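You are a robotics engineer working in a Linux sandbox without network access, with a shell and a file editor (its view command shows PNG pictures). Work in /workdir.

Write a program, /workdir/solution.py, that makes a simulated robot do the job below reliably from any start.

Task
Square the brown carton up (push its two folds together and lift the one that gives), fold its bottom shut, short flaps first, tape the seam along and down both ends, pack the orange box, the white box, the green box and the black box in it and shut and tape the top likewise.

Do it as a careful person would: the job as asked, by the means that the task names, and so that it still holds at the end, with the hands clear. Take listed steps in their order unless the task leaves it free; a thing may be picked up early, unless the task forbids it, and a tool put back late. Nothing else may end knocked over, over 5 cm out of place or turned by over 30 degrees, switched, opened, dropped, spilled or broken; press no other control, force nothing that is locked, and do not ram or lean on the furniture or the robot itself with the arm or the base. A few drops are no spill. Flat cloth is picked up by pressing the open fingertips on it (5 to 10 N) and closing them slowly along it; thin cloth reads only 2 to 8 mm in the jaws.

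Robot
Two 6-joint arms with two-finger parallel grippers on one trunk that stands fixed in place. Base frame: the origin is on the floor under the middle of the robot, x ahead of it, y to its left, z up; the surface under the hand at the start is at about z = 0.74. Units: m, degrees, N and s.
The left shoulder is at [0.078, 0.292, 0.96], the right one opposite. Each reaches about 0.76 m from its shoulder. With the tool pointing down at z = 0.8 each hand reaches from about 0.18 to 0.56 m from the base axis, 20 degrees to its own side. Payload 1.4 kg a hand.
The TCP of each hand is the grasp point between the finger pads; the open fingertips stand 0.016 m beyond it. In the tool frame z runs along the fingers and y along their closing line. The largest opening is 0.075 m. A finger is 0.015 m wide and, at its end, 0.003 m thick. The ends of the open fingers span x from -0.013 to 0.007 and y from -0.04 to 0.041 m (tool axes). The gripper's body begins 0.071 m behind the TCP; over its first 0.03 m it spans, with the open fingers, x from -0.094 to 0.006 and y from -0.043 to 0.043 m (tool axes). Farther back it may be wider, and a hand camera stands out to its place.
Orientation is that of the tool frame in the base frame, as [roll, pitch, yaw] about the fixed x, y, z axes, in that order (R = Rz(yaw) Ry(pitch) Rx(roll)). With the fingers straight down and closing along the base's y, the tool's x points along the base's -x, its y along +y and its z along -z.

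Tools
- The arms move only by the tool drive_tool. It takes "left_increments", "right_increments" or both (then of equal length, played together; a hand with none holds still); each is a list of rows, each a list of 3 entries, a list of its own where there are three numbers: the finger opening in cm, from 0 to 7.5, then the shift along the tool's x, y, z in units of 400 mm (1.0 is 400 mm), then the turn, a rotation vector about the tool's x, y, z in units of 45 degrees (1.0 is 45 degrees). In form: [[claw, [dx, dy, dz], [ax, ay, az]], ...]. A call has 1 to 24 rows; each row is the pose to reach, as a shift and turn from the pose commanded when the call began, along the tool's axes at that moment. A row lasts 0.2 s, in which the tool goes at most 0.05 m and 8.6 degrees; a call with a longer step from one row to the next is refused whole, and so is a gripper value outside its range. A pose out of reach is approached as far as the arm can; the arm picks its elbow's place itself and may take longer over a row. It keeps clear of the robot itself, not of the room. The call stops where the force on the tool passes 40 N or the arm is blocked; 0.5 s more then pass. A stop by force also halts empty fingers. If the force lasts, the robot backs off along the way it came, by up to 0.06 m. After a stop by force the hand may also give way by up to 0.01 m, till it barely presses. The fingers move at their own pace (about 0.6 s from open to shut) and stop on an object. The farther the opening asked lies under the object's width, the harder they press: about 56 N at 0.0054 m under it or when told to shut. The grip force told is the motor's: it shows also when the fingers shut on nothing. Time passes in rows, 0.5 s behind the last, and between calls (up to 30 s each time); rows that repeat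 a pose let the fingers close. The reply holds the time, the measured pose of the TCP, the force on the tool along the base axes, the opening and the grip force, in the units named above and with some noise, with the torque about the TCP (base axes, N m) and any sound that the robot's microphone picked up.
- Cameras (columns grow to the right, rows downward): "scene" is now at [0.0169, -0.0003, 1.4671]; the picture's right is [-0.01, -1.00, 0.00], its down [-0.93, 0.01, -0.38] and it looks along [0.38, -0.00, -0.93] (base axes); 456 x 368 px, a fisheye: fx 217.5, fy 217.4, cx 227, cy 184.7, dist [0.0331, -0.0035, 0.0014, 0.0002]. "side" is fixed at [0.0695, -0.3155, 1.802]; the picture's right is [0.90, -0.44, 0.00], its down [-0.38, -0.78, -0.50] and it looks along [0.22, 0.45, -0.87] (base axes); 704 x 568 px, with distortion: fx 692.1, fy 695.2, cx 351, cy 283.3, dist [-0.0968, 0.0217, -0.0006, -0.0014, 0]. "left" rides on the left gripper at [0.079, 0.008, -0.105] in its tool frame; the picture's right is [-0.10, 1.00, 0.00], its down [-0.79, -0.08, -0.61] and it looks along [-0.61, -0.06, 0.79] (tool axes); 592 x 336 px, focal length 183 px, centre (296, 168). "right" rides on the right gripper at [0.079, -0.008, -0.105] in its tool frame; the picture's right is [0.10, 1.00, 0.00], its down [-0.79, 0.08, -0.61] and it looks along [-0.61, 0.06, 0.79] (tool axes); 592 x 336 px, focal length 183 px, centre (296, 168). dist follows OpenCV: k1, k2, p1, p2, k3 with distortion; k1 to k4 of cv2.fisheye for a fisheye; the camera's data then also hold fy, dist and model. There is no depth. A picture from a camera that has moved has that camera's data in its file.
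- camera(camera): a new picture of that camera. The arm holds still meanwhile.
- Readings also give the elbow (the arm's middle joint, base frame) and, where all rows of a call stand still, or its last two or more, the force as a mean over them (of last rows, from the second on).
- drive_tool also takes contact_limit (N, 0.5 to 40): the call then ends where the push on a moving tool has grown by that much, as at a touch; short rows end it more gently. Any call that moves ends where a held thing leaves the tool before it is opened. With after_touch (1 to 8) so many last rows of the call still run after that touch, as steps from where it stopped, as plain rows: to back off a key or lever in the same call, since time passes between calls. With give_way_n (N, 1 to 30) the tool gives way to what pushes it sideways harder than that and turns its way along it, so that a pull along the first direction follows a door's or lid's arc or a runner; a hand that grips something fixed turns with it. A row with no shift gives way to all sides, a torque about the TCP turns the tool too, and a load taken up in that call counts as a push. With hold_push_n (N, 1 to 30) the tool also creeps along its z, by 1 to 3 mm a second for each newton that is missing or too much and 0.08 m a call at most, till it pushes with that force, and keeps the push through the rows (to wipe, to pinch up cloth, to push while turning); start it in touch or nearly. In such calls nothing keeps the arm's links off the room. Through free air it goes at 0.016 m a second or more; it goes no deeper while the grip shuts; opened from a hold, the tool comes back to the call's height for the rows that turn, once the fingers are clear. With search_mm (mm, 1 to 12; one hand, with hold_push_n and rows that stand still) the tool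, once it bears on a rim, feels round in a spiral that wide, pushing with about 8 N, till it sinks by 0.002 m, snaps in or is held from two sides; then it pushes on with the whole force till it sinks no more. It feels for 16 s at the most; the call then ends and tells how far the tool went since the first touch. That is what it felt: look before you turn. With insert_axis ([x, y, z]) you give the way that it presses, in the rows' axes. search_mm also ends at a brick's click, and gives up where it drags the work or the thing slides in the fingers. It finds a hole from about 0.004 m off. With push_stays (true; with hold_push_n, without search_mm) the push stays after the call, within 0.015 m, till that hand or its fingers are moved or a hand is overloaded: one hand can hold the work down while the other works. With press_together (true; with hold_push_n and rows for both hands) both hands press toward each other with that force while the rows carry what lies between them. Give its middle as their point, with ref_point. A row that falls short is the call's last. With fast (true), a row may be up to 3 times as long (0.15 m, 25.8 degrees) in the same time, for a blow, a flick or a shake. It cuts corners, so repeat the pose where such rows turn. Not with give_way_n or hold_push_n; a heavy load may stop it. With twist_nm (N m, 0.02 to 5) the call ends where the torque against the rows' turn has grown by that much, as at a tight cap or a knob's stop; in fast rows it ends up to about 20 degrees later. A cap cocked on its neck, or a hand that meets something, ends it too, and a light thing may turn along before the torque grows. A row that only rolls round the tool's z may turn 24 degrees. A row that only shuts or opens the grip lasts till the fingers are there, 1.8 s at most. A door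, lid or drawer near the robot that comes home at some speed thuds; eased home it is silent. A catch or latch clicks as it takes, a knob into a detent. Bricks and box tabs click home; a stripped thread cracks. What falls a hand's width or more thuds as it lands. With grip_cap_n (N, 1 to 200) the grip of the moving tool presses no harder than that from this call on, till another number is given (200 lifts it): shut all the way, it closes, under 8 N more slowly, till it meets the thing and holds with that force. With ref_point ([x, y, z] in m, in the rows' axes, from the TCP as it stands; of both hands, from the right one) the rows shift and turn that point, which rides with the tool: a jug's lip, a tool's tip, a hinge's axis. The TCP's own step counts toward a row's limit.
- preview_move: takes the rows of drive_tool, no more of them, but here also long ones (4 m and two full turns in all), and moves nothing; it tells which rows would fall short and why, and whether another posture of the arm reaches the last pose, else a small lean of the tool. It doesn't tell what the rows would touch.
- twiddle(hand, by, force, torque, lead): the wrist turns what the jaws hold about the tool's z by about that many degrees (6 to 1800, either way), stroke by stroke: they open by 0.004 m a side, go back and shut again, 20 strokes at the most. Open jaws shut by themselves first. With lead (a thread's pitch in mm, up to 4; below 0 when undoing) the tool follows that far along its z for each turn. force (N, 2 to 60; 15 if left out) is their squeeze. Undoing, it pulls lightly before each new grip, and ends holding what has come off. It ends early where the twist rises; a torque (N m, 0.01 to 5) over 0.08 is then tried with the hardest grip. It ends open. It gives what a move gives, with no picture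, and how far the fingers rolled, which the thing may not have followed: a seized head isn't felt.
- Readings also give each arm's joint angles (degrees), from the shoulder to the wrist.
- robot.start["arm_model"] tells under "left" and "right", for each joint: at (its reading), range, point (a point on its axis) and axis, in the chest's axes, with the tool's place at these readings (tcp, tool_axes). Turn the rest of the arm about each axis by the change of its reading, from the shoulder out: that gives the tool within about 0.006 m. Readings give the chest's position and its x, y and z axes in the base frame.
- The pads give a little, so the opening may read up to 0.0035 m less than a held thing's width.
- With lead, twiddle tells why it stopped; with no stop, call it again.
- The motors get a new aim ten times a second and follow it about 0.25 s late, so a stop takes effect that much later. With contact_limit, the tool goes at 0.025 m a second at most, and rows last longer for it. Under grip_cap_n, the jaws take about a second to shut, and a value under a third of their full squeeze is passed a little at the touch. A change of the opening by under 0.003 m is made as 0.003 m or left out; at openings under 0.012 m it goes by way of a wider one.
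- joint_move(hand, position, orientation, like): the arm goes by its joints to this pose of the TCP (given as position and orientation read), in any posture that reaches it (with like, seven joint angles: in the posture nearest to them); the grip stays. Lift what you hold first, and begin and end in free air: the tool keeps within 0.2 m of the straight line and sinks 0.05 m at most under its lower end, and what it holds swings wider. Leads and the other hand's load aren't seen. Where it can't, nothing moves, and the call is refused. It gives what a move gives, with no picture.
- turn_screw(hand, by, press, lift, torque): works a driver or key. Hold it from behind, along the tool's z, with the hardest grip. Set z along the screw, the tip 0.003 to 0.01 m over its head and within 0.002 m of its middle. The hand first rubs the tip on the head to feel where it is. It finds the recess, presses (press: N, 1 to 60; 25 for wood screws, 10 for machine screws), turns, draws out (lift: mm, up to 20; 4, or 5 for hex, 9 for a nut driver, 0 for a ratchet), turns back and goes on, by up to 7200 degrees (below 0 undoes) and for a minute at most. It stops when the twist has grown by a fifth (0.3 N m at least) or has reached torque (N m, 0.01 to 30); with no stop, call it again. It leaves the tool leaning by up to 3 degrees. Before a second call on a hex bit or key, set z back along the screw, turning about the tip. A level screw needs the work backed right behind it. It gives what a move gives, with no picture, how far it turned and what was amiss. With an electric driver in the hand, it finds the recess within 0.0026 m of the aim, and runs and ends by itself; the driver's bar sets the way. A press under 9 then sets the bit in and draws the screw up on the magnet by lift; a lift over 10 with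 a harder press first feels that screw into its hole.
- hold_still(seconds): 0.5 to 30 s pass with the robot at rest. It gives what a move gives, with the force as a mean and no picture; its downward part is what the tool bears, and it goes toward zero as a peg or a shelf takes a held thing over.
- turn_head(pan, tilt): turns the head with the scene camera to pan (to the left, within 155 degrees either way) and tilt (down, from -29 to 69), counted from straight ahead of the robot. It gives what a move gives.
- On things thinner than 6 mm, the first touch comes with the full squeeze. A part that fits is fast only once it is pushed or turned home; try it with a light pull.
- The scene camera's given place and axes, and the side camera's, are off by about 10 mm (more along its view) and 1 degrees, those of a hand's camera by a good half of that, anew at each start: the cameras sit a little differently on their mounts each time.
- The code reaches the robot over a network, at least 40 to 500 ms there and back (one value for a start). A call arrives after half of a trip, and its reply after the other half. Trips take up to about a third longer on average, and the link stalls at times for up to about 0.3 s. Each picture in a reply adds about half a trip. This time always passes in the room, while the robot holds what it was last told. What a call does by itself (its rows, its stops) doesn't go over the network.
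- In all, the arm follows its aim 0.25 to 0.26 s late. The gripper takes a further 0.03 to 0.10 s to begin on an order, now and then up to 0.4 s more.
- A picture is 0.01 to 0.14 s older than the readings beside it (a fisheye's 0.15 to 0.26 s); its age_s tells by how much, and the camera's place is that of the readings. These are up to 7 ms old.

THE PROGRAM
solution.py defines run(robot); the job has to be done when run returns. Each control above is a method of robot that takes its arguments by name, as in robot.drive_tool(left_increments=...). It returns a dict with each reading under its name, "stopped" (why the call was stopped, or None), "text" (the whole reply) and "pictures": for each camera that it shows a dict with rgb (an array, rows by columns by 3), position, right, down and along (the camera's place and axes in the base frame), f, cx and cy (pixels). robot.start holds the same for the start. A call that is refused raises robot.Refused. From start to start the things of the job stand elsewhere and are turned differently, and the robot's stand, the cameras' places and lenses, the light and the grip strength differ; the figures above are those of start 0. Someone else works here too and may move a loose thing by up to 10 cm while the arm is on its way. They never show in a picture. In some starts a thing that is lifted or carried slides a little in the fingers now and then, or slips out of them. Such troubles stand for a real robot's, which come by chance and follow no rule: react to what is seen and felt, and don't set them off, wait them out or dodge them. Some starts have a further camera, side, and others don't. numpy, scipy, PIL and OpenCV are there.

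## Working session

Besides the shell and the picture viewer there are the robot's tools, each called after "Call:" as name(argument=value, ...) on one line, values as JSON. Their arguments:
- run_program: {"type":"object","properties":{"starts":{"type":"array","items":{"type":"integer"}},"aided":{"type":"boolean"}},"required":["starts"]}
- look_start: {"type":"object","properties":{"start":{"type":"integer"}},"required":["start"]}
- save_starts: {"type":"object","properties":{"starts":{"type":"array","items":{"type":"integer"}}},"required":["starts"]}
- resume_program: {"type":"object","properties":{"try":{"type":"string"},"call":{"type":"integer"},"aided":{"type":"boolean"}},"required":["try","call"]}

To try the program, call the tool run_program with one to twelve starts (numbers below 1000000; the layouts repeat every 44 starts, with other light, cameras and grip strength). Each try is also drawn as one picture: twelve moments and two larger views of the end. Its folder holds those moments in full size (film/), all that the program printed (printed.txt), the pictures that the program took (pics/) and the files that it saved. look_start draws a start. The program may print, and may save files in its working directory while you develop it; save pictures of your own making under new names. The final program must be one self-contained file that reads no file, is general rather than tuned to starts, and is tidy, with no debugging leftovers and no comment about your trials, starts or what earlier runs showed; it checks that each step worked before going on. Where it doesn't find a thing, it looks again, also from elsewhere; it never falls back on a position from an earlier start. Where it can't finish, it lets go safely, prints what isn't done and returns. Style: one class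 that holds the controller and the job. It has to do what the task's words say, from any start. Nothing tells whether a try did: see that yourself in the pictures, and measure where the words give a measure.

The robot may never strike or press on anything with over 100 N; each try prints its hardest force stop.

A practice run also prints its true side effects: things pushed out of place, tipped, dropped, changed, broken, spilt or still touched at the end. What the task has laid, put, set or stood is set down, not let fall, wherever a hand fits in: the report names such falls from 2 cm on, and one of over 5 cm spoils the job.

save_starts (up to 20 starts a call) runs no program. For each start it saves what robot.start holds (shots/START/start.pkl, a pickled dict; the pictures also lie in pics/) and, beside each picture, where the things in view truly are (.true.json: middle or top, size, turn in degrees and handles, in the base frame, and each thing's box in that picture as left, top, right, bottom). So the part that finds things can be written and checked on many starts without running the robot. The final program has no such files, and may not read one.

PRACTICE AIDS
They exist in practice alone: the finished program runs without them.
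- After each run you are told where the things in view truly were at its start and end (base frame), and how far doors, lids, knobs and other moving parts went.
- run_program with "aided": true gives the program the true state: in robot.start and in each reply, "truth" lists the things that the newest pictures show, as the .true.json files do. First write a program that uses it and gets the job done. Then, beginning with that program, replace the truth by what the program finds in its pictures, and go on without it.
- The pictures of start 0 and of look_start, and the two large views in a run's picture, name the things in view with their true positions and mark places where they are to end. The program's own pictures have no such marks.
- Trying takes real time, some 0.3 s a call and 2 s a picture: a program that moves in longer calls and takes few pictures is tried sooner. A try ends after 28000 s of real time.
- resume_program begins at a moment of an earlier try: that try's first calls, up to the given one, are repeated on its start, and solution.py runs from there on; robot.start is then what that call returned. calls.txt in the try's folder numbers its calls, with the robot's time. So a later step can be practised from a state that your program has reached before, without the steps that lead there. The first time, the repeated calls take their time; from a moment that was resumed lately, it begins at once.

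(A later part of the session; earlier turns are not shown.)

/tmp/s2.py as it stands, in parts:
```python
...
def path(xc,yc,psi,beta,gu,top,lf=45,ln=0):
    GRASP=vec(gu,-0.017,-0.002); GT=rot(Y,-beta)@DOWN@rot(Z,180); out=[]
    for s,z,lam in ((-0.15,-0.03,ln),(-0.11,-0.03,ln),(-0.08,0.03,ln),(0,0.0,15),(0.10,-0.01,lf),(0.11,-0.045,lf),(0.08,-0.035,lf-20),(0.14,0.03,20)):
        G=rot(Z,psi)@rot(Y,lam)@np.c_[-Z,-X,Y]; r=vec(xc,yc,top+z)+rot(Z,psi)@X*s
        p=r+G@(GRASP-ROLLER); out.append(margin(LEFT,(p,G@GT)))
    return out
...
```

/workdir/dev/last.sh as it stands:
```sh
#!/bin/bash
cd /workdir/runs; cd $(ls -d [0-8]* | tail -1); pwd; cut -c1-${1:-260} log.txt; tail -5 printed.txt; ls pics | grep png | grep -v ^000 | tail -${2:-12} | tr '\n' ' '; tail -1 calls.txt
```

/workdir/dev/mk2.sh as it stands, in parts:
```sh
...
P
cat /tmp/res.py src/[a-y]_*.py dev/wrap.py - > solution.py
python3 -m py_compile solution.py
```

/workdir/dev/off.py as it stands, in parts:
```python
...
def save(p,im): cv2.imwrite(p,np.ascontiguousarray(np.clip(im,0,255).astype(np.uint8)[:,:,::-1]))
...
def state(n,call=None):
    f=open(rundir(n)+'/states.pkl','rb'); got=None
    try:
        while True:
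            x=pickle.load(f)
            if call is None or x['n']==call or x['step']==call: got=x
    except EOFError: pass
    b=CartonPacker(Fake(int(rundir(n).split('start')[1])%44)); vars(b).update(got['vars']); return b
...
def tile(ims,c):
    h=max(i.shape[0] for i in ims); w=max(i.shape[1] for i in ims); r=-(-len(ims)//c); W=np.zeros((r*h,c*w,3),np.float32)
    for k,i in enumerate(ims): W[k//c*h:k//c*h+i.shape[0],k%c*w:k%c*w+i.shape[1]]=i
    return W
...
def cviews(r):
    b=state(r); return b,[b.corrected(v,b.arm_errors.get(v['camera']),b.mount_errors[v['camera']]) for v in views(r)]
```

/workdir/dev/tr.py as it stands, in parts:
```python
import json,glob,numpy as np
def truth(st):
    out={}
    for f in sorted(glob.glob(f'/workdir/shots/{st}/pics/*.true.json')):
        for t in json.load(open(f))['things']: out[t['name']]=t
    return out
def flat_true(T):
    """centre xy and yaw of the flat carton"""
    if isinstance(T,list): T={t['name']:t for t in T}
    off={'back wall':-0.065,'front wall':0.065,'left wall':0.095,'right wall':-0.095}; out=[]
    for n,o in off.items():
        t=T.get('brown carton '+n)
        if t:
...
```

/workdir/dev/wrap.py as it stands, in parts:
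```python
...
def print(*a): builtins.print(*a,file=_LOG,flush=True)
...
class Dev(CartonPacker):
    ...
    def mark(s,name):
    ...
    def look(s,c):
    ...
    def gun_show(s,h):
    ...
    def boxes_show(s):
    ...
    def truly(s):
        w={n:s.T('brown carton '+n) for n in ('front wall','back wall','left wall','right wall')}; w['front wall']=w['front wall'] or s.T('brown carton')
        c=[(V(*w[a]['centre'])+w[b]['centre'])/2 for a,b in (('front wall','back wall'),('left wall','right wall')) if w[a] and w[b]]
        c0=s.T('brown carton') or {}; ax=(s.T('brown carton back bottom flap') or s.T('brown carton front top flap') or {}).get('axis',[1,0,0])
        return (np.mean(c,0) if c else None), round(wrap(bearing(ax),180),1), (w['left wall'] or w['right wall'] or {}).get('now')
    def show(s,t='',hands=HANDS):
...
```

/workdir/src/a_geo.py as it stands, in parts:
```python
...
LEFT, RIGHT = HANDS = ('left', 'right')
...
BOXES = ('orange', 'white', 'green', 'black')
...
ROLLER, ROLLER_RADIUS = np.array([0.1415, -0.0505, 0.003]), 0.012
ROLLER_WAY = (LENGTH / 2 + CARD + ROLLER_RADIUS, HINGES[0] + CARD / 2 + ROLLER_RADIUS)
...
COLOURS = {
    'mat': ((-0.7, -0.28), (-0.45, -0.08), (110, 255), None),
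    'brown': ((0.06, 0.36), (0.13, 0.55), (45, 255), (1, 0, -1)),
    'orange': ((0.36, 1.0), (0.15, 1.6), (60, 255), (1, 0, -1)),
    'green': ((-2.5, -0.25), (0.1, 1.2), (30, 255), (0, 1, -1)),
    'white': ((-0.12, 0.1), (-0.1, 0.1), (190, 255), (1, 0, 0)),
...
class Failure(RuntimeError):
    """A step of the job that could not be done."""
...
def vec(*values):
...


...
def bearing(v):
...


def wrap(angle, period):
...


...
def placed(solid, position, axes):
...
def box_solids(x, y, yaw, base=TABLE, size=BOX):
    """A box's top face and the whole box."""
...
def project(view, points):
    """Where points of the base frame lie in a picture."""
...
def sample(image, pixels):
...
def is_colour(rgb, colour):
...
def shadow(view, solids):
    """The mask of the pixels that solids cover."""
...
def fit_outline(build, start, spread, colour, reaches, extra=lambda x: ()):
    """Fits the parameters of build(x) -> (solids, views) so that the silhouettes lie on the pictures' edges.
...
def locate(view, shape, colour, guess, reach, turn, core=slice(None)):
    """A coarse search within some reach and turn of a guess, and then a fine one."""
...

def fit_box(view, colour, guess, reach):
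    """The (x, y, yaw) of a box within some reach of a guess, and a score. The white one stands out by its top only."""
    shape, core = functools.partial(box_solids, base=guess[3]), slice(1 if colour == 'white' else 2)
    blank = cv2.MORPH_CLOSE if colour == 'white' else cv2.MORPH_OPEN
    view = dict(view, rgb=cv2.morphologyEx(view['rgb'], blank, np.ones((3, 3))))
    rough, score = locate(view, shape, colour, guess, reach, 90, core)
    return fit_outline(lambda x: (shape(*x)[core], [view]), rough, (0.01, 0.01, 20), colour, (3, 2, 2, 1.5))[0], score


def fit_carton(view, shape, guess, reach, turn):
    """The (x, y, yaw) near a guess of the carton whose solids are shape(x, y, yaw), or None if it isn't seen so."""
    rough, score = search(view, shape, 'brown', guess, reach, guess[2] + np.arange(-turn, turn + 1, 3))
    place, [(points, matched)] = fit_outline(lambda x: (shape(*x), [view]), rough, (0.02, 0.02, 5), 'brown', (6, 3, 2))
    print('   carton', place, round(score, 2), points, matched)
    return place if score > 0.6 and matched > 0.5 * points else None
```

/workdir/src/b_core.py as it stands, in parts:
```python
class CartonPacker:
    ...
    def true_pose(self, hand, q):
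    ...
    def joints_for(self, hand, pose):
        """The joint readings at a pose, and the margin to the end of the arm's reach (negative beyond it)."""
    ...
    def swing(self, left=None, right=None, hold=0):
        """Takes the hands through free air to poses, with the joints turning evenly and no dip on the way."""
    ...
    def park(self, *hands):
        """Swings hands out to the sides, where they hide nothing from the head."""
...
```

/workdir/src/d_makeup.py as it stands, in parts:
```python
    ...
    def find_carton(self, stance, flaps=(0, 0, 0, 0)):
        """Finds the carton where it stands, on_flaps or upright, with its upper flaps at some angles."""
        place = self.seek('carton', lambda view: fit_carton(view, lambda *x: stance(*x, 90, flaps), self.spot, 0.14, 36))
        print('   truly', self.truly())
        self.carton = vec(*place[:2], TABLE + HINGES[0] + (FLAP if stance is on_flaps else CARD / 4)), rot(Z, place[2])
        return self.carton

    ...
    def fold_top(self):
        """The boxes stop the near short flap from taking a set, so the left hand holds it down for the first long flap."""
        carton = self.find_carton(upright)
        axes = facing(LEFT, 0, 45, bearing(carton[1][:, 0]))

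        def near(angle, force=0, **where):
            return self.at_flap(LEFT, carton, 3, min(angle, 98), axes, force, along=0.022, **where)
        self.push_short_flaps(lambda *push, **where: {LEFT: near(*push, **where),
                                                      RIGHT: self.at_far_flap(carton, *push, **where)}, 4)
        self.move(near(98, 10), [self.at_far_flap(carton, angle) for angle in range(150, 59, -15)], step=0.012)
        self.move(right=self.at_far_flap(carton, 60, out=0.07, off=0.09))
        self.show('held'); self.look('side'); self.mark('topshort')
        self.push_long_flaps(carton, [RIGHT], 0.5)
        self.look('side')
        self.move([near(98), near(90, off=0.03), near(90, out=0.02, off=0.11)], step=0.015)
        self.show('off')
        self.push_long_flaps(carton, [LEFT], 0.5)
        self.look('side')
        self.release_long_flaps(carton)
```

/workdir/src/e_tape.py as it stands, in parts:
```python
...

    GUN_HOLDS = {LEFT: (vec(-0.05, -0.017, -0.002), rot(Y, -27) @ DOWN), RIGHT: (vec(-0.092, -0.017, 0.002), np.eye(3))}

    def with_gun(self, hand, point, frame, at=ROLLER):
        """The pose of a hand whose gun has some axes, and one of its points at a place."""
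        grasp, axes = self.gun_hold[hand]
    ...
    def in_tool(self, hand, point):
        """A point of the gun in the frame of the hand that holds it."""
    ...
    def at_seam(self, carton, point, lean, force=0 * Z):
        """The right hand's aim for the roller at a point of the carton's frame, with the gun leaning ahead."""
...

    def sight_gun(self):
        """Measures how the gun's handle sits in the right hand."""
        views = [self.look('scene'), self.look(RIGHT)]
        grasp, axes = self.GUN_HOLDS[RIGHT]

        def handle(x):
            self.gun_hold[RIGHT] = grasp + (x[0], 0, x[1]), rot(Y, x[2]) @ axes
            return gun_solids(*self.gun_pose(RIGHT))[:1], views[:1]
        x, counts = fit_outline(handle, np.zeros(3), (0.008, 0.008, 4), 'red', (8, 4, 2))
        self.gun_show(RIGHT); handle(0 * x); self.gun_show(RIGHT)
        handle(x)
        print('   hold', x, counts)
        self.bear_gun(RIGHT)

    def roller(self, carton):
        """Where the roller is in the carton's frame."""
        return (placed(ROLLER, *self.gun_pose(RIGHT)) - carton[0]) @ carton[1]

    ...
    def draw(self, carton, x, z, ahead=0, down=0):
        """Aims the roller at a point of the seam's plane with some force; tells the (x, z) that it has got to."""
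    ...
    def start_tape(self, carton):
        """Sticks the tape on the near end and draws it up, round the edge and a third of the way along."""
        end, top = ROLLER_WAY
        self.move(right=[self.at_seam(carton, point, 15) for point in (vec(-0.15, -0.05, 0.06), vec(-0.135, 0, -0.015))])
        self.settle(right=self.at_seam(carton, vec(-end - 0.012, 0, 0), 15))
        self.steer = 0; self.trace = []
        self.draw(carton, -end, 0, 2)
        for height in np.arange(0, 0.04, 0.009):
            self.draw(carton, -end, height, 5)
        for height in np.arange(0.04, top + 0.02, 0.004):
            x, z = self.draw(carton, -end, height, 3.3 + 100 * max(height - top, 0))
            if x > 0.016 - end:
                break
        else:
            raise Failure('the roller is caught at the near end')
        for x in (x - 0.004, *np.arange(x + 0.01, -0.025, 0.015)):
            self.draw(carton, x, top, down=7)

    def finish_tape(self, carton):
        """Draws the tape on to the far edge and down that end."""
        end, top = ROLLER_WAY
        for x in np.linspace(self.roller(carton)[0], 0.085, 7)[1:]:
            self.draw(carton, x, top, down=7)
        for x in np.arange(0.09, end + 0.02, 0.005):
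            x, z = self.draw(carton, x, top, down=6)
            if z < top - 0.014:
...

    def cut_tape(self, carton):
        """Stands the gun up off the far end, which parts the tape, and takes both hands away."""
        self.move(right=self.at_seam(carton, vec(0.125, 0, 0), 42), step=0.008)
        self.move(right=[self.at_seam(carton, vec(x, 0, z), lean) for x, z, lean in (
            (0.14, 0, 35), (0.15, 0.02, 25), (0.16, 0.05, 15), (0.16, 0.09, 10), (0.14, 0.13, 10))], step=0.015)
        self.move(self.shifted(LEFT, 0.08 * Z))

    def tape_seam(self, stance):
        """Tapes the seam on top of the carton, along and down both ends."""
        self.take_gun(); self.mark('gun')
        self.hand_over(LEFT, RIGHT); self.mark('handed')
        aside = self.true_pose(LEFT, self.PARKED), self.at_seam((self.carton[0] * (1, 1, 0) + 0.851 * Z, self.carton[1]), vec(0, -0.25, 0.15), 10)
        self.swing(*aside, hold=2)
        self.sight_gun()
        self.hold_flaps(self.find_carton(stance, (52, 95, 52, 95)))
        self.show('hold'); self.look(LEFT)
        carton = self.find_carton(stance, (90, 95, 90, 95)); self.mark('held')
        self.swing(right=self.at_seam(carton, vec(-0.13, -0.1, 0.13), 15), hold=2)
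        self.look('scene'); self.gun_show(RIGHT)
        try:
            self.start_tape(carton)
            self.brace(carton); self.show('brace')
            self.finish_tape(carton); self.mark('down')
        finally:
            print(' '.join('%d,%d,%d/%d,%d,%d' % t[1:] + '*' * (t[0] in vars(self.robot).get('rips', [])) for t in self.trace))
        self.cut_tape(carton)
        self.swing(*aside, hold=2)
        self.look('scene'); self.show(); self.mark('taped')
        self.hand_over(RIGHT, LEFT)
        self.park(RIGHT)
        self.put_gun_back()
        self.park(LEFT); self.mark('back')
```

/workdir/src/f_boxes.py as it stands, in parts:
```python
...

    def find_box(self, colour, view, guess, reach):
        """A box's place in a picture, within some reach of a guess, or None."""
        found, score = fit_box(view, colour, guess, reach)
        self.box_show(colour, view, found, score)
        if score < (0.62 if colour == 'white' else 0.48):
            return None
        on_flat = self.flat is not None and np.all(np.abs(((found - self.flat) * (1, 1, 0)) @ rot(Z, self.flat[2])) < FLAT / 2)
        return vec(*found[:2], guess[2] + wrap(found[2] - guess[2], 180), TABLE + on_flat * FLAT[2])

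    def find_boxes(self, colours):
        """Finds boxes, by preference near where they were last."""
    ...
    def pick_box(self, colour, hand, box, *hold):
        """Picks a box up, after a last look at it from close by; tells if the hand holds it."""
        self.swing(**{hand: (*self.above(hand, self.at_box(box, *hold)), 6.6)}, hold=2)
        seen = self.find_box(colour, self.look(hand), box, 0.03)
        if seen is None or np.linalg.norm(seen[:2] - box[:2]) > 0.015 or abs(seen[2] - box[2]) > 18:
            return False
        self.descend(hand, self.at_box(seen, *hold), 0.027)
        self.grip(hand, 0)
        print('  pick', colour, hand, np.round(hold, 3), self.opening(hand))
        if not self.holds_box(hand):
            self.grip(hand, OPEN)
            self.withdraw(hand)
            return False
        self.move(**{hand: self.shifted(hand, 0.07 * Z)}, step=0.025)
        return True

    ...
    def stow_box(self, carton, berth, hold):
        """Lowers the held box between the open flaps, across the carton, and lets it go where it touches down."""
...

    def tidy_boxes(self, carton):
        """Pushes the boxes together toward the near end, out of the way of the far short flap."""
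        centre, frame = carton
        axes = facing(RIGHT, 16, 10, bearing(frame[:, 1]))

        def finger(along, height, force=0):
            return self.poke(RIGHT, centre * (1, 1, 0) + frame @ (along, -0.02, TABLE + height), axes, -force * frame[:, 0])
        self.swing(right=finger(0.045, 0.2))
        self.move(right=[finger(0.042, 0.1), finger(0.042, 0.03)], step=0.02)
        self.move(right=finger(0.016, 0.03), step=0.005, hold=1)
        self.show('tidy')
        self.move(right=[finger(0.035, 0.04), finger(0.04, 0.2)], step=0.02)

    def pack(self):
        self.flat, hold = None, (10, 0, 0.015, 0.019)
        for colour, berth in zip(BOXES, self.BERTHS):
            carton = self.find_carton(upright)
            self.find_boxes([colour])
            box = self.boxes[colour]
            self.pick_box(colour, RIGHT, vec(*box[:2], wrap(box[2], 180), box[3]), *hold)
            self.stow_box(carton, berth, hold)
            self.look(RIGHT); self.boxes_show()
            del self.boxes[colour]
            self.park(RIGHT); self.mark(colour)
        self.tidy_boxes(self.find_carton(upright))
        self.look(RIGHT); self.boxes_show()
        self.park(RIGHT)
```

```bash
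cd /workdir && dev/last.sh 250 6
```

```text
/workdir/runs/059_start26
   carton [0.3724 0.0144 0.2435] 0.91 117 116
   carton [ 0.3729 -0.0469  0.3023] 0.92 119 119
#215 (23, 26) l[0.371 0.107 0.744] F[-3.5 29.7  8.3] r[ 0.373 -0.199  0.779] F[  3.1 -28.6   1.9]    
#216 0.28748437947578054 l[0.372 0.122 0.74 ] F[-1.1  7.8  6.8] r[ 0.371 -0.144  0.848] F[ 2.3 -3.5  1.4]    
== MARK squared call 226 t=432
   carton [ 0.3738  0.0211 -1.8466] 0.86 77 70
#230 ('grasped', 0.0061) l[0.313 0.023 0.908] F[ 0.6 -0.2 -1. ] r[ 0.174 -0.522  0.996] F[ 0.5 -0.6  0.1] backB=-22 frontT=5   
lowered True
#235 down l[0.437 0.052 0.936] F[0.7 0.5 8. ] r[ 0.174 -0.522  0.996] F[ 0.4 -0.3 -0.2] backB=-6   
== MARK stood call 238 t=460
   carton [  0.4014  -0.0062 -26.8452] 0.82 87 69
   truly (None, np.float64(0.0), None)
#247 short l[0.324 0.026 0.847] F[ 1.4  0.5 -0.6] r[ 0.464 -0.065  0.844] F[-0.9  2.4  0.6] backB=-7 leftB=167 right wall=88 rightB=166 [0.369, -0.064, 0.852] -26.0 90
   carton [  0.4007   0.0007 -22.0547] 0.81 93 64
   truly (None, np.float64(0.0), None)
#257 (20, 6) l[0.419 0.049 0.944] F[4.7 6.  1.6] r[ 0.38  -0.048  0.948] F[-3.6 -5.4  2.1] backB=18 frontB=20 leftB=98 rightB=98 [0.375, -0.063, 0.851] -22.0 90
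#258 (45, 5) l[0.411 0.033 0.934] F[4.3 4.2 4.9] r[ 0.387 -0.03   0.939] F[-3.5 -4.6  3.4] backB=44 frontB=42 leftB=98 rightB=98 [0.375, -0.063, 0.851] -22.0 90
#259 (92, 6) l[0.406 0.019 0.899] F[-1.9  0.7  5.2] r[ 0.393 -0.015  0.9  ] F[-0.8  0.3  3.8] backB=91 frontB=89 leftB=98 rightB=98 [0.375, -0.064, 0.851] -22.0 90
== MARK bottom call 263 t=524
   gun [ 0.4145  0.335  12.    ] 0.67 [0.409, 0.329, 0.769]
   gun [ 0.4122  0.3327 11.246 ] [[62 60]] {'name': 'red tape gun', 'centre': [0.409, 0.329, 0.769], 'size': [0.307, 0.125, 0.058], 'yaw': 10.0, 'tilt': 0, 'foot_top_z': [0.74, 0.798], 'handles': [[0.32, 0.296, 0.769]]}
gun width 0.0219
== MARK gun call 273 t=539
gun width 0.0217
   gun left [0.4217 0.0206 1.0932] true-model (gun axes, mm) [-2.4 -0.4 -0.9] handle [-95.3 -18.1  -1.7]
== MARK handed call 287 t=562
!! joint limit right -92.7 [ -24.    4.   85.  181.    5. -167.]
   gun right [ 0.4296 -0.308   1.0598] true-model (gun axes, mm) [-3.3  2.  -1.8] handle [-96.9 -16.1  -2.5]
   gun right [ 0.4296 -0.308   1.0598] true-model (gun axes, mm) [-3.3  2.  -1.8] handle [-96.9 -16.1  -2.5]
   hold [0. 0. 0.] [[0 0]]
   carton [  0.4002  -0.0016 -22.5145] 0.84 85 80
   truly (None, np.float64(-22.2), None)
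#295 hold l[ 0.441 -0.035  0.898] F[-0.6 -1.1 12.4] r[ 0.418 -0.271  1.149] F[ 0.2  1.1 -0.1] backB=87 backT=8 frontB=91 leftB=98 rightB=97 [0.377, -0.057, 0.851] -22.0 90
   carton [  0.4038   0.0056 -22.3808] 0.69 59 58
   truly (array([0.4022, 0.0053, 0.851 ]), np.float64(-22.2), 90.2)
== MARK held call 297 t=578
   gun right [ 0.2337 -0.0386  1.1324] true-model (gun axes, mm) [-1.3  1.4 -1.9] handle [-95.6 -15.8  -2.5]
#321 brace l[0.429 0.046 0.898] F[ 1.3  0.3 12.4] r[0.404 0.027 1.14 ] F[-2.5 -0.2  3. ] backB=91 backT=7 frontB=91 leftB=98 right wall=90 rightB=98 [0.378, -0.056, 0.851] -23.0 90
== MARK down call 334 t=639
-109,1,1/-4,-3,-4 -105,3,3/-5,-1,-6* -101,9,18/-5,1,-6* -99,6,29/-4,1,-7 -98,3,39/-4,1,-6* -97,1,48/-4,1,-5 -99,0,52/-3,0,-5 -98,0,55/-4,0,-6 -76,4,61/0,1,-3 -75,-17,55/0,-2,-1* -74,-12,55/-2,-3,3 -67,-6,54/-2,-2,2 -49,-1,54/-1,-3,2* -42,-1,54/-2,-2,
#336 heard snap
!! joint limit right -92.7 [ -24.    4.   85.  181.    5. -167.]
#339  l[0.166 0.526 0.996] F[0.3 1.3 1.4] r[ 0.417 -0.271  1.149] F[-0.3  0.3 -4.4] backB=91 frontB=91 right wall=90 rightB=97 [0.374, -0.065, 0.851] -23.0 90
== MARK taped call 339 t=651
gun width 0.0217
   gun right [0.4239 0.0212 1.0986] true-model (gun axes, mm) [-2.2  2.3 -8.1] handle [-95.1 -16.1  -1.6]
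== MARK back call 362 t=694
== MARK tape1 call 362 t=694
   carton [  0.4003  -0.0034 -22.7091] 0.66 91 80
   truly (None, np.float64(0.0), None)
#374 11.639267843909163 l[0.362 0.092 0.9  ] F[-0.4  4.7  1.7] r[ 0.302 -0.037  0.898] F[-5.  -6.8  2.2] backB=91 frontB=91 leftB=97 right wall=90 rightB=96 [0.299, -0.031, 0.847] 154.0 90
#375 36.59816960977291 l[0.422 0.061 0.874] F[4.5 4.  2.1] r[ 0.364 -0.068  0.87 ] F[-3.9 -7.   2.9] backB=91 frontB=91 leftB=96 right wall=90 rightB=96 [0.344, -0.053, 0.831] 154.0 90
#376 61.55707137563665 l[0.457 0.044 0.819] F[-0.9  5.5  0.1] r[ 0.398 -0.086  0.813] F[-4.5 -4.5  0.7] backB=91 frontB=91 leftB=96 right wall=90 rightB=95 [0.364, -0.064, 0.79] 155.0 89
== MARK over call 379 t=733
   carton [  0.3945  -0.0027 -26.5555] 0.86 86 82
   truly (None, np.float64(0.0), None)
  pick orange right [10.     0.     0.015  0.019] 0.046
   touched False [-0.0003 -0.0011  0.0005]
   in carton ('orange', [-58.0, -12.0, 9.0], 4, 2) (array([ 0.397 , -0.0035,  0.787 ]), np.float64(-26.1), 90.2)
== MARK orange call 410 t=780
   carton [  0.3949  -0.0028 -26.5472] 0.84 85 80
   truly (None, np.float64(0.0), None)
  pick white right [10.     0.     0.015  0.019] 0.046
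   touched True [-0.001  -0.0044  0.0009]
   in carton ('orange', [-60.0, -11.0, 9.0], 2, 2) ('white', [-3.0, -14.0, 4.0], 0, 1) (array([ 0.397 , -0.0035,  0.787 ]), np.float64(-26.1), 90.2)
== MARK white call 439 t=824
   carton [  0.395   -0.003  -26.6197] 0.77 86 83
   truly (None, np.float64(0.0), None)
  pick green right [10.     0.     0.015  0.019] 0.046
   touched False [ 0.0001 -0.0016 -0.0008]
   in carton ('orange', [-60.0, -11.0, 8.0], 2, 1) ('white', [-3.0, -14.0, 4.0], 0, 0) ('green', [-61.0, -13.0, 42.0], 2, 1) (array([ 0.397 , -0.0035,  0.787 ]), np.float64(-26.1), 90.2)
== MARK green call 469 t=870
   carton [  0.3952  -0.0031 -26.6088] 0.76 86 83
   truly (None, np.float64(0.0), None)
   see black right [-9.  2. 89.] 0.68 
   touched True [-0.0017 -0.0037  0.0143]
   in carton ('orange', [-61.0, -11.0, 7.0], 2, 0) ('white', [-2.0, -13.0, 4.0], 0, 0) ('green', [-59.0, -12.0, 41.0], 2, 0) (array([ 0.397 , -0.0035,  0.787 ]), np.float64(-26.1), 90.2)
== MARK black call 488 t=899
   carton [  0.3956  -0.0032 -26.5825] 0.76 85 83
   truly (None, np.float64(0.0), None)
#491 STOPPED stopped in row 9 (right hand): the force on the tool passed its limit at 43 N (the readings are from after the stop); the commanded pose is now the me
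Traceback (most recent call last):
  File "solution.py", line 1502, in run
    try: main(b)
         ~~~~^^^
  File "solution.py", line 1515, in main
    f(); b.mark(n)
    ~^^
  File "solution.py", line 1430, in pack
    self.tidy_boxes(self.find_carton(upright))
    ~~~~~~~~~~~~~~~^^^^^^^^^^^^^^^^^^^^^^^^^^^
  File "solution.py", line 1414, in tidy_boxes
    self.move(right=[finger(0.042, 0.1), finger(0.042, 0.03)], step=0.02)
    ~~~~~~~~~^^^^^^^^^^^^^^^^^^^^^^^^^^^^^^^^^^^^^^^^^^^^^^^^^^^^^^^^^^^^
  File "solution.py", line 524, in move
    self.play({hand: rows[hand] + rows[hand][-1:] * hold for hand in rows}, **options)
    ~~~~~~~~~^^^^^^^^^^^^^^^^^^^^^^^^^^^^^^^^^^^^^^^^^^^^^^^^^^^^^^^^^^^^^^^^^^^^^^^^^
  File "solution.py", line 1471, in play
    try: super().play(rows,**kw)
         ~~~~~~~~~~~~^^^^^^^^^^^
  File "solution.py", line 577, in play
    raise Stopped(trouble)
<run_path>.Stopped: stopped in row 9 (right hand): the force on the tool passed its limit at 43 N (the readings are from after the stop); the commanded pose is now the measured one

522_scene.png 524_right.png 528_side.png 535_side.png 538_right.png 540_scene.png 491 908.1 s drive_tool
```

```bash
cd /workdir && grep -a "^-109" runs/059_start26/log.txt; ls runs/059_start26/pics | grep png | tr '\n' ' '; cat dev/mont.py
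```

```text
-109,1,1/-4,-3,-4 -105,3,3/-5,-1,-6* -101,9,18/-5,1,-6* -99,6,29/-4,1,-7 -98,3,39/-4,1,-6* -97,1,48/-4,1,-5 -99,0,52/-3,0,-5 -98,0,55/-4,0,-6 -76,4,61/0,1,-3 -75,-17,55/0,-2,-1* -74,-12,55/-2,-3,3 -67,-6,54/-2,-2,2 -49,-1,54/-1,-3,2* -42,-1,54/-2,-2,2* -17,-1,55/-3,-2,1* 7,1,55/-4,-2,0* 41,3,56/-3,-1,0* 66,4,55/-4,-2,0* 90,4,55/-2,0,2* 109,1,47/-3,-2,-5 114,1,45/-4,-1,-6 99,-4,52/-2,-1,-2 95,-3,54/3,-2,-1 94,4,52/10,0,7 94,11,50/12,0,11 95,13,48/9,-2,13
226_scene.png 241_scene.png 267_scene.png 280_scene.png 294_scene.png 307_scene.png 309_left.png 333_scene.png 334_right.png 335_scene.png 340_left.png 341_scene.png 343_scene.png 385_scene.png 410_scene.png 428_scene.png 429_scene.png 431_right.png 443_side.png 454_side.png 458_right.png 460_scene.png 461_scene.png 463_right.png 473_side.png 484_side.png 487_right.png 490_scene.png 491_scene.png 493_right.png 504_side.png 515_side.png 518_right.png 521_scene.png 522_scene.png 524_right.png 528_side.png 535_side.png 538_right.png 540_scene.png import sys
from PIL import Image, ImageDraw
import os
def mont(files,out,cols=3,scale=1.0,crop=None):
    ims=[Image.open(f).convert('RGB') for f in files]
    if crop: ims=[i.crop(crop) for i in ims]
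    ims=[i.resize((int(i.width*scale),int(i.height*scale)),Image.LANCZOS) for i in ims]
    w=max(i.width for i in ims);h=max(i.height for i in ims)
    rows=(len(ims)+cols-1)//cols
    W=Image.new('RGB',(w*min(cols,len(ims)),h*rows))
    for k,(i,f) in enumerate(zip(ims,files)):
        ImageDraw.Draw(i).text((4,4),os.path.basename(f),fill='yellow')
        W.paste(i,((k%cols)*w,(k//cols)*h))
    W.save(out)
if __name__=='__main__':
    import argparse
    a=argparse.ArgumentParser(); a.add_argument('f',nargs='+'); a.add_argument('-c',type=int,default=3); a.add_argument('-s',type=float,default=1); a.add_argument('-o',default='/workdir/v/a.png'); a.add_argument('-k',default=None)
    a=a.parse_args(); mont(a.f,a.o,a.c,a.s,tuple(map(int,a.k.split(','))) if a.k else None)
```

```bash
cd /workdir && cat > /tmp/a.py <<'E'
from PIL import Image
import sys; sys.path.insert(0,'dev')
P='runs/059_start26/pics/'
def c(n,box,k): i=Image.open(P+n+'.png').convert('RGB').crop(box); return i.resize((int(i.width*k),int(i.height*k)),Image.LANCZOS)
ims=[c('385_scene',(160,140,300,260),3),c('410_scene',(160,140,300,260),3),c('335_scene',(200,60,400,260),1.8),c('515_side',(250,150,530,390),1.5),c('538_right',(120,0,470,300),1.2),c('524_right',(120,0,470,300),1.2)]
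W=Image.new('RGB',(1260,720))
for k,i in enumerate(ims): W.paste(i,(k%3*420,k//3*360))
W.save('v/a.png')
E
python3 /tmp/a.py
```

```text
(no output)
```

View /workdir/v/a.png

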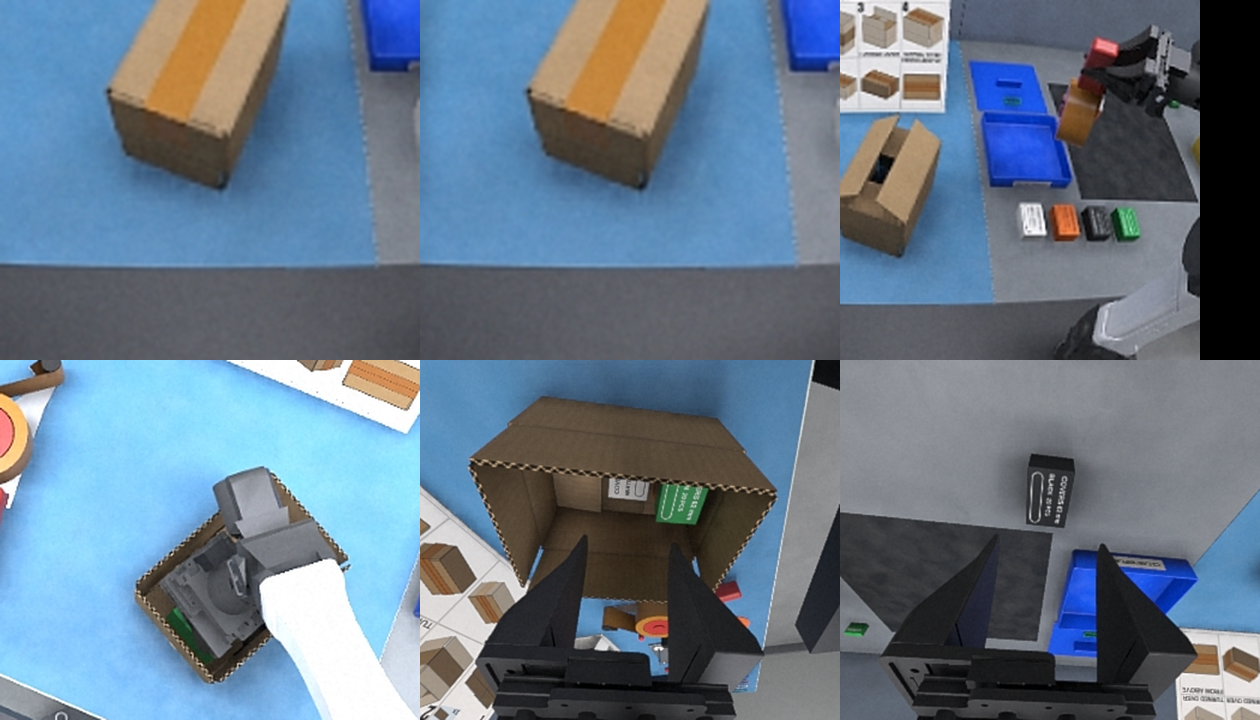

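```bash
cd /workdir && cat > /tmp/a.py <<'E'
exec(open('/workdir/dev/off.py').read())
b,vs=cviews(59)
v=[v for v in vs if v['camera']=='scene' and v['n']>336][0]; print(v['n'])
c=v['rgb'][110:240,165:285]; up=lambda a:cv2.resize(a,None,fx=4,fy=4,interpolation=cv2.INTER_CUBIC)
r=np.log((c[...,0]+3)/(c[...,2]+3)); r=np.clip((r-0.3)*300,0,255)
v2=[v for v in vs if v['camera']=='right' and v['n']>380][0]
save('v/a.png',tile([up(c*1.5),up(np.dstack([r]*3)),cv2.resize(v2['rgb'][:,:360]*1.3,None,fx=1.35,fy=1.35)],3))
E
python3 /tmp/a.py
```

```text
339
```

View /workdir/v/a.png

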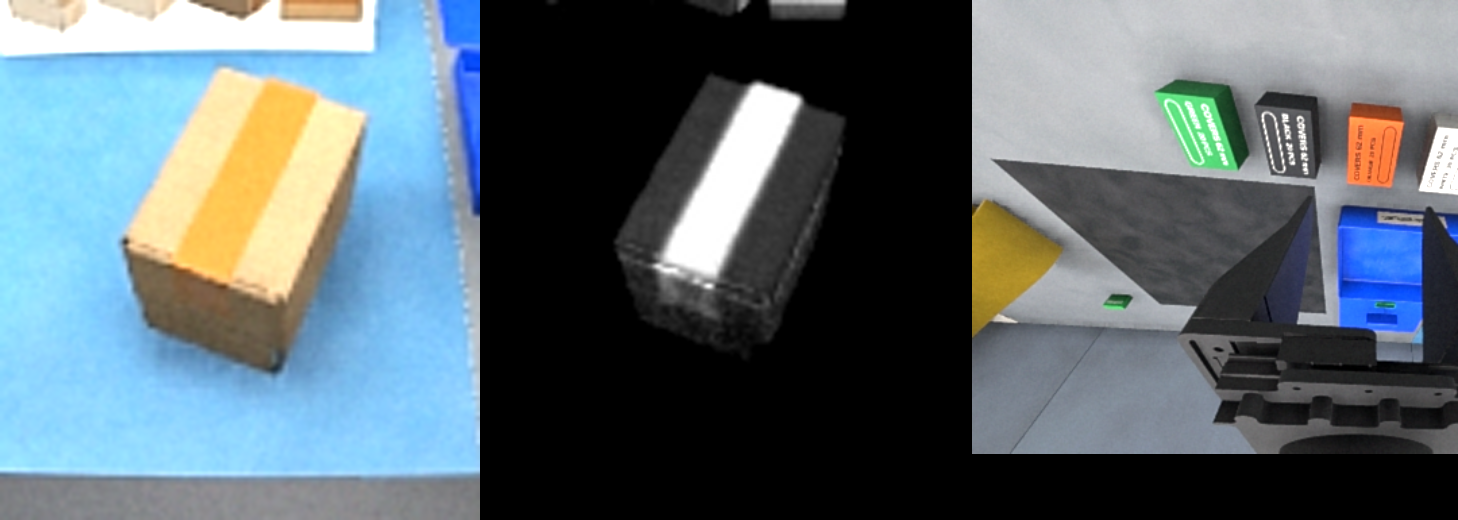

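```bash
cd /workdir && cat > /tmp/a.py <<'E'
exec(open('/workdir/dev/off.py').read())
for thr in (100,85,70):
  COLOURS['black']=((-0.2,0.1),(-0.2,0.1),(0,thr),(0,0,-1)); R={}
  for r in ((57,26),(56,20),(56,3),(58,26),(59,26)):
    b,vs=cviews(r)
    for v in (vs[:25] if r[0]<58 else vs):
        t=v['truth'].get('black box')
        if not t or t['centre'][2]>0.77: continue
        px=project(v,box_solids(*t['centre'][:2],t['yaw'])[1])[None]; base=t['centre'][2]-0.017
        if not sample(v['clear'],px).all(): continue
        if v['camera']!='scene' and np.linalg.norm(v['position']-t['centre'])>0.33: continue
        p,sc=fit_box(v,'black',(*t['centre'][:2],0,base),0.1 if v['camera']=='scene' else 0.03)
        R.setdefault((v['camera']=='scene',t['centre'][1]<-0.28),[]).append((np.hypot(*(p[:2]-t['centre'][:2]))*1000,abs(wrap(p[2]-t['yaw'],180)),sc))
  for k,e in sorted(R.items()): e=np.array(e); print(thr,'scene,row',k,len(e),'mean',e.mean(0).round(2),'max',e.max(0).round(1),'min score',e[:,2].min().round(2))
b=state(59,'held'); c=b.carton
for h in (0.851,0.787):
  c=(vec(*c[0][:2],h),c[1])
  print(b.joints_for(RIGHT,b.at_seam(c,vec(-0.13,-0.1,0.13),15)))
print(b.joints_for(RIGHT,state(59,'handed').aim[RIGHT]))
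E
python3 /tmp/a.py
```

```text
100 scene,row (False, False) 5 mean [5.04 0.4  0.74] max [7.7 1.4 0.9] min score 0.65
100 scene,row (False, True) 4 mean [11.93 66.54  0.59] max [20.4 89.5  0.7] min score 0.48
100 scene,row (True, False) 28 mean [2.15 4.39 0.67] max [3.7 7.2 0.7] min score 0.61
100 scene,row (True, True) 26 mean [4.41 4.64 0.74] max [5.4 8.6 0.9] min score 0.61
85 scene,row (False, False) 5 mean [5.03 0.49 0.66] max [7.7 1.5 0.9] min score 0.55
85 scene,row (False, True) 4 mean [ 8.73 45.3   0.64] max [16.8 90.   0.7] min score 0.55
85 scene,row (True, False) 28 mean [ 2.82 11.2   0.57] max [ 6.3 43.4  0.6] min score 0.52
85 scene,row (True, True) 26 mean [4.3  4.23 0.68] max [4.9 7.6 0.8] min score 0.61
70 scene,row (False, False) 5 mean [11.07  2.65  0.52] max [26.9  7.2  0.8] min score 0.37
70 scene,row (False, True) 4 mean [ 5.   22.66  0.54] max [15.8 89.8  0.7] min score 0.39
70 scene,row (True, False) 28 mean [ 9.94 28.09  0.3 ] max [33.4 51.9  0.4] min score 0.22
70 scene,row (True, True) 26 mean [81.18 76.66  0.42] max [95.3 89.9  0.6] min score 0.39
(array([ 32.3898, -35.4016, 119.1458,   4.2152,  56.3374,  16.495 ]), np.float64(52.59838314639748))
(array([ 32.5708, -38.8932, 135.3265,  -8.4739,  56.5185,  16.4951]), np.float64(39.67352155885584))
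(array([ 38.831 , -11.4235, 120.3076, -21.0734,  52.3986, -48.4187]), np.float64(50.39857004711597))
```

```bash
cd /workdir && cat > /tmp/a.py <<'E'
exec(open('/workdir/dev/off.py').read())
ims=[]
for r in ((56,20),(56,3),(58,26),(59,26)):
    b,vs=cviews(r)
    for v in vs:
        t=v['truth'].get('black box')
        if not t or t['centre'][2]>0.77 or t['centre'][1]>-0.28 or v['camera']=='scene': continue
        px=project(v,box_solids(*t['centre'][:2],t['yaw'])[1])[None]
        if not sample(v['clear'],px).all() or np.linalg.norm(v['position']-t['centre'])>0.33: continue
        c=px[0].mean(0).astype(int); im=cv2.morphologyEx(v['rgb'],cv2.MORPH_OPEN,np.ones((3,3)))[max(c[1]-70,0):c[1]+70,c[0]-70:c[0]+70]
        ims.append(cv2.resize(np.vstack([im,np.dstack([is_colour(im,'black')*255.]*3).astype(np.float32)]),None,fx=1.5,fy=1.5))
        print(r,v['n'],np.percentile(im.max(-1),[2,5,10,30,50,80]).round(), is_colour(v['rgb'],'mat').sum())
save('v/a.png',tile(ims,6))
E
python3 /tmp/a.py
```

```text
(59, 26) 383 [ 31.  43.  57.  71. 117. 149.] 23401
(59, 26) 414 [ 31.  37.  57.  69. 133. 152.] 26981
(59, 26) 443 [ 26.  30.  54.  80. 118. 135.] 11997
(59, 26) 473 [ 30.  42.  52.  97. 124. 138.] 18659
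```

View /workdir/v/a.png

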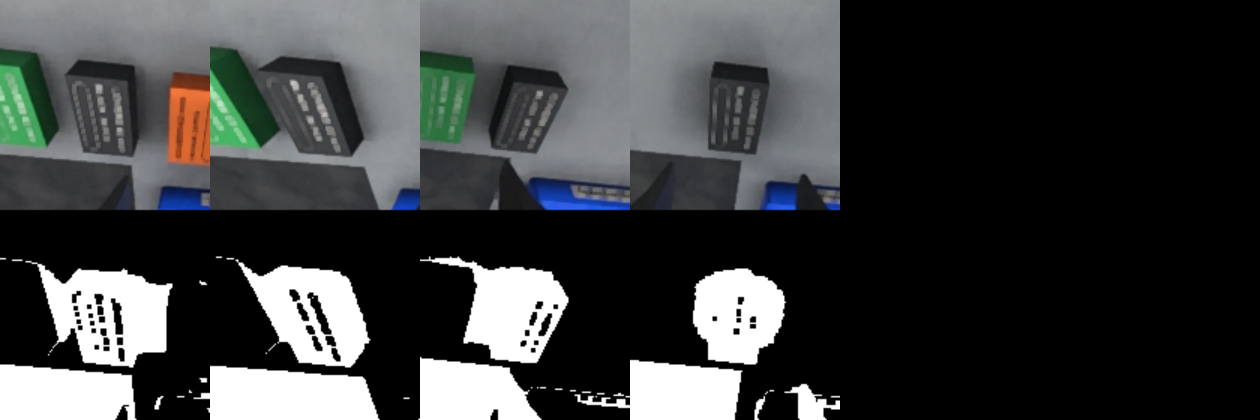

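```bash
cd /workdir && python3 - <<'E'
p='src/a_geo.py'; s=open(p).read()
old=s[s.index("def fit_box("):s.index("def fit_carton(")]
new='''def fit_box(view, colour, guess, reach):
    """The (x, y, yaw) of a box within some reach of a guess, and a score.

    The print is filtered out first. The white box stands out by its top only, and the black one is
    also tried in a brightened picture, which parts it from its shadow.
    """
    shape, core = functools.partial(box_solids, base=guess[3]), slice(1 if colour == 'white' else 2)
    plain = cv2.morphologyEx(view['rgb'], cv2.MORPH_CLOSE if colour == 'white' else cv2.MORPH_OPEN,
                             np.ones((7, 7) if view['camera'] in HANDS else (3, 3)))
    views = [dict(view, rgb=plain * gain) for gain in ((1, 1.25, 1.5) if colour == 'black' else (1,))]
    rough, score, view = max(((*locate(view, shape, colour, guess, reach, 90, core), view) for view in views),
                             key=lambda found: found[1])
    return fit_outline(lambda x: (shape(*x)[core], [view]), rough, (0.01, 0.01, 20), colour, (3, 2, 2, 1.5))[0], score


'''
s=s.replace(old,new); open(p,'w').write(s)
E
cat > /tmp/a.py <<'E'
exec(open('/workdir/dev/off.py').read())
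R={}
for r in ((57,26),(56,20),(56,3),(58,26),(59,26)):
    b,vs=cviews(r)
    for v in (vs[:25] if r[0]<58 else vs):
      for c in BOXES:
        t=v['truth'].get(c+' box')
        if not t or t['centre'][2]>0.77 or (v['camera']=='scene' and c!='black'): continue
        px=project(v,box_solids(*t['centre'][:2],t['yaw'])[1])[None]; base=t['centre'][2]-0.017
        if not sample(v['clear'],px).all() or (r[0]==59 and t['centre'][1]>-0.2): continue
        if v['camera']!='scene' and np.linalg.norm(v['position']-t['centre'])>0.33: continue
        p,sc=fit_box(v,c,(*t['centre'][:2],0,base),0.1 if v['camera']=='scene' else 0.03)
        R.setdefault((c,v['camera']=='scene',t['centre'][1]<-0.28),[]).append((np.hypot(*(p[:2]-t['centre'][:2]))*1000,abs(wrap(p[2]-t['yaw'],180)),sc))
for k,e in sorted(R.items()): e=np.array(e); print('scene,row',k,len(e),'mean',e.mean(0).round(2),'max',e.max(0).round(1),'min score',e[:,2].min().round(2))
E
python3 /tmp/a.py
```

```text
scene,row ('black', False, False) 5 mean [5.16 0.61 0.82] max [7.6 1.4 0.9] min score 0.74
scene,row ('black', False, True) 4 mean [ 5.01 22.94  0.79] max [15.8 89.9  0.8] min score 0.73
scene,row ('black', True, False) 28 mean [2.15 4.39 0.67] max [3.7 7.2 0.7] min score 0.61
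scene,row ('black', True, True) 26 mean [4.31 4.14 0.75] max [4.8 5.8 0.9] min score 0.68
scene,row ('green', False, False) 8 mean [4.25 0.29 0.91] max [7.7 0.6 0.9] min score 0.85
scene,row ('green', False, True) 2 mean [3.04 0.47 0.83] max [3.7 0.6 0.9] min score 0.77
scene,row ('orange', False, False) 1 mean [1.86 0.55 0.84] max [1.9 0.6 0.8] min score 0.84
scene,row ('orange', False, True) 1 mean [1.35 0.06 0.91] max [1.4 0.1 0.9] min score 0.91
scene,row ('white', False, False) 2 mean [2.94 0.54 0.91] max [4.9 0.8 0.9] min score 0.89
scene,row ('white', False, True) 2 mean [0.58 0.18 0.93] max [1.  0.4 0.9] min score 0.91
```

```bash
cd /workdir && python3 - <<'E'
p='src/a_geo.py'; s=open(p).read()
s=s.replace('def fit_box(view, colour, guess, reach):\n    """The (x, y, yaw) of a box within some reach of a guess','def fit_box(view, colour, guess, reach, turn):\n    """The (x, y, yaw) of a box within some reach and turn of a guess').replace("locate(view, shape, colour, guess, reach, 90, core), view)","locate(view, shape, colour, guess, reach, turn, core), view)")
open(p,'w').write(s)
p='src/f_boxes.py'; s=open(p).read()
s=s.replace("def find_box(self, colour, view, guess, reach):","def find_box(self, colour, view, guess, reach, turn=90):").replace("fit_box(view, colour, guess, reach)","fit_box(view, colour, guess, reach, turn)").replace("self.look(hand), box, 0.03)","self.look(hand), box, 0.03, 20)")
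s=s[:s.index("    def tidy_boxes(")]+s[s.index("    def pack(self"):]
s=s.replace('''        self.tidy_boxes(self.find_carton(upright))
        self.look(RIGHT); self.boxes_show()
        self.park(RIGHT)
''','')
s=s.replace("        self.look('side')\n","")
open(p,'w').write(s)
p='src/e_tape.py'; s=open(p).read()
s=s[:s.index("    def sight_gun(")]+s[s.index("    def roller(self"):]
s=s.replace('''        aside = self.true_pose(LEFT, self.PARKED), self.at_seam((self.carton[0] * (1, 1, 0) + 0.851 * Z, self.carton[1]), vec(0, -0.25, 0.15), 10)
        self.swing(*aside, hold=2)
        self.sight_gun()
''','''        aside = self.true_pose(LEFT, self.PARKED), self.true_pose(RIGHT, self.GUN_ASIDE)
        self.swing(*aside, hold=2)
''')
s=s.replace('''np.eye(3))}

''','''np.eye(3))}
    GUN_ASIDE = vec(-25, -30, 110, 0, 60, 15)

''',1)
old=s[s.index("        for x in (x - 0.004,"):s.index("    def cut_tape(")]
new='''        self.steer = 0
        for x in (x - 0.004, *np.arange(x + 0.01, -0.025, 0.015)):
            self.draw(carton, x, top, down=7)

    def finish_tape(self, carton):
        """Draws the tape on to the far edge and down that end."""
        end, top = ROLLER_WAY
        lid = np.median([self.draw(carton, x, top, down=7)[1] for x in np.linspace(self.roller(carton)[0], 0.08, 7)[1:]])
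        for x in np.arange(0.085, end + 0.02, 0.005):
            x, z = self.draw(carton, x, top, down=6)
            if z < lid - 0.005 and x > end - 0.01:
                break
        else:
            raise Failure('the roller is caught at the far end')
        self.draw(carton, end + 0.002, lid - 0.022)
        self.draw(carton, end, lid - 0.022, -2.5, 0.5)
        for height in np.linspace(lid - 0.022, -0.002, 4):
            x, z = self.draw(carton, end, height, -5, 0.5)

'''
s=s.replace(old,new)
s=s.replace("        self.look('scene'); self.gun_show(RIGHT)\n","        self.gun_show(RIGHT)\n").replace("self.show('hold'); self.look(LEFT)","self.show('hold')")
open(p,'w').write(s)
p='dev/wrap.py'; s=open(p).read()
s=s.replace("return (np.mean(c,0) if c else None), round(wrap(bearing(ax),180),1), (w['left wall'] or w['right wall'] or {}).get('now')","return '%s %.1f %s'%(np.mean(c,0) if c else '', wrap(bearing(ax),180), (w['left wall'] or w['right wall'] or {}).get('now'))")
open(p,'w').write(s)
p='src/d_makeup.py'; s=open(p).read()
s=s.replace("        print('   truly', self.truly())\n","")
open(p,'w').write(s)
E
python3 - <<'E'
exec(open('/workdir/dev/off.py').read())
b=state(59,'held'); p=b.true_pose(RIGHT,b.GUN_ASIDE); print(p[0], placed(b.in_tool(RIGHT,ROLLER),*p))
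E
cat > /tmp/b.py <<'E'
def main(b):
    b.pack_from=None
    b.flat=None; hold=(10,0,0.015,0.019)
    carton=b.find_carton(upright); b.find_boxes(['black']); box=b.boxes['black']
    print(b.pick_box('black',RIGHT,vec(*box[:2],wrap(box[2],180),box[3]),*hold))
    b.stow_box(carton,b.BERTHS[3],hold); b.look(RIGHT); b.boxes_show(); b.park(RIGHT); b.mark('packed')
    b.fold_top(); b.mark('top'); b.tape_seam(upright); b.mark('tape2')
E
dev/mk2.sh 59 green < /tmp/b.py
```

```text
[ 0.4091 -0.3583  1.2757] [ 0.4391 -0.3488  1.0419]resume 059_start26 call 469
```

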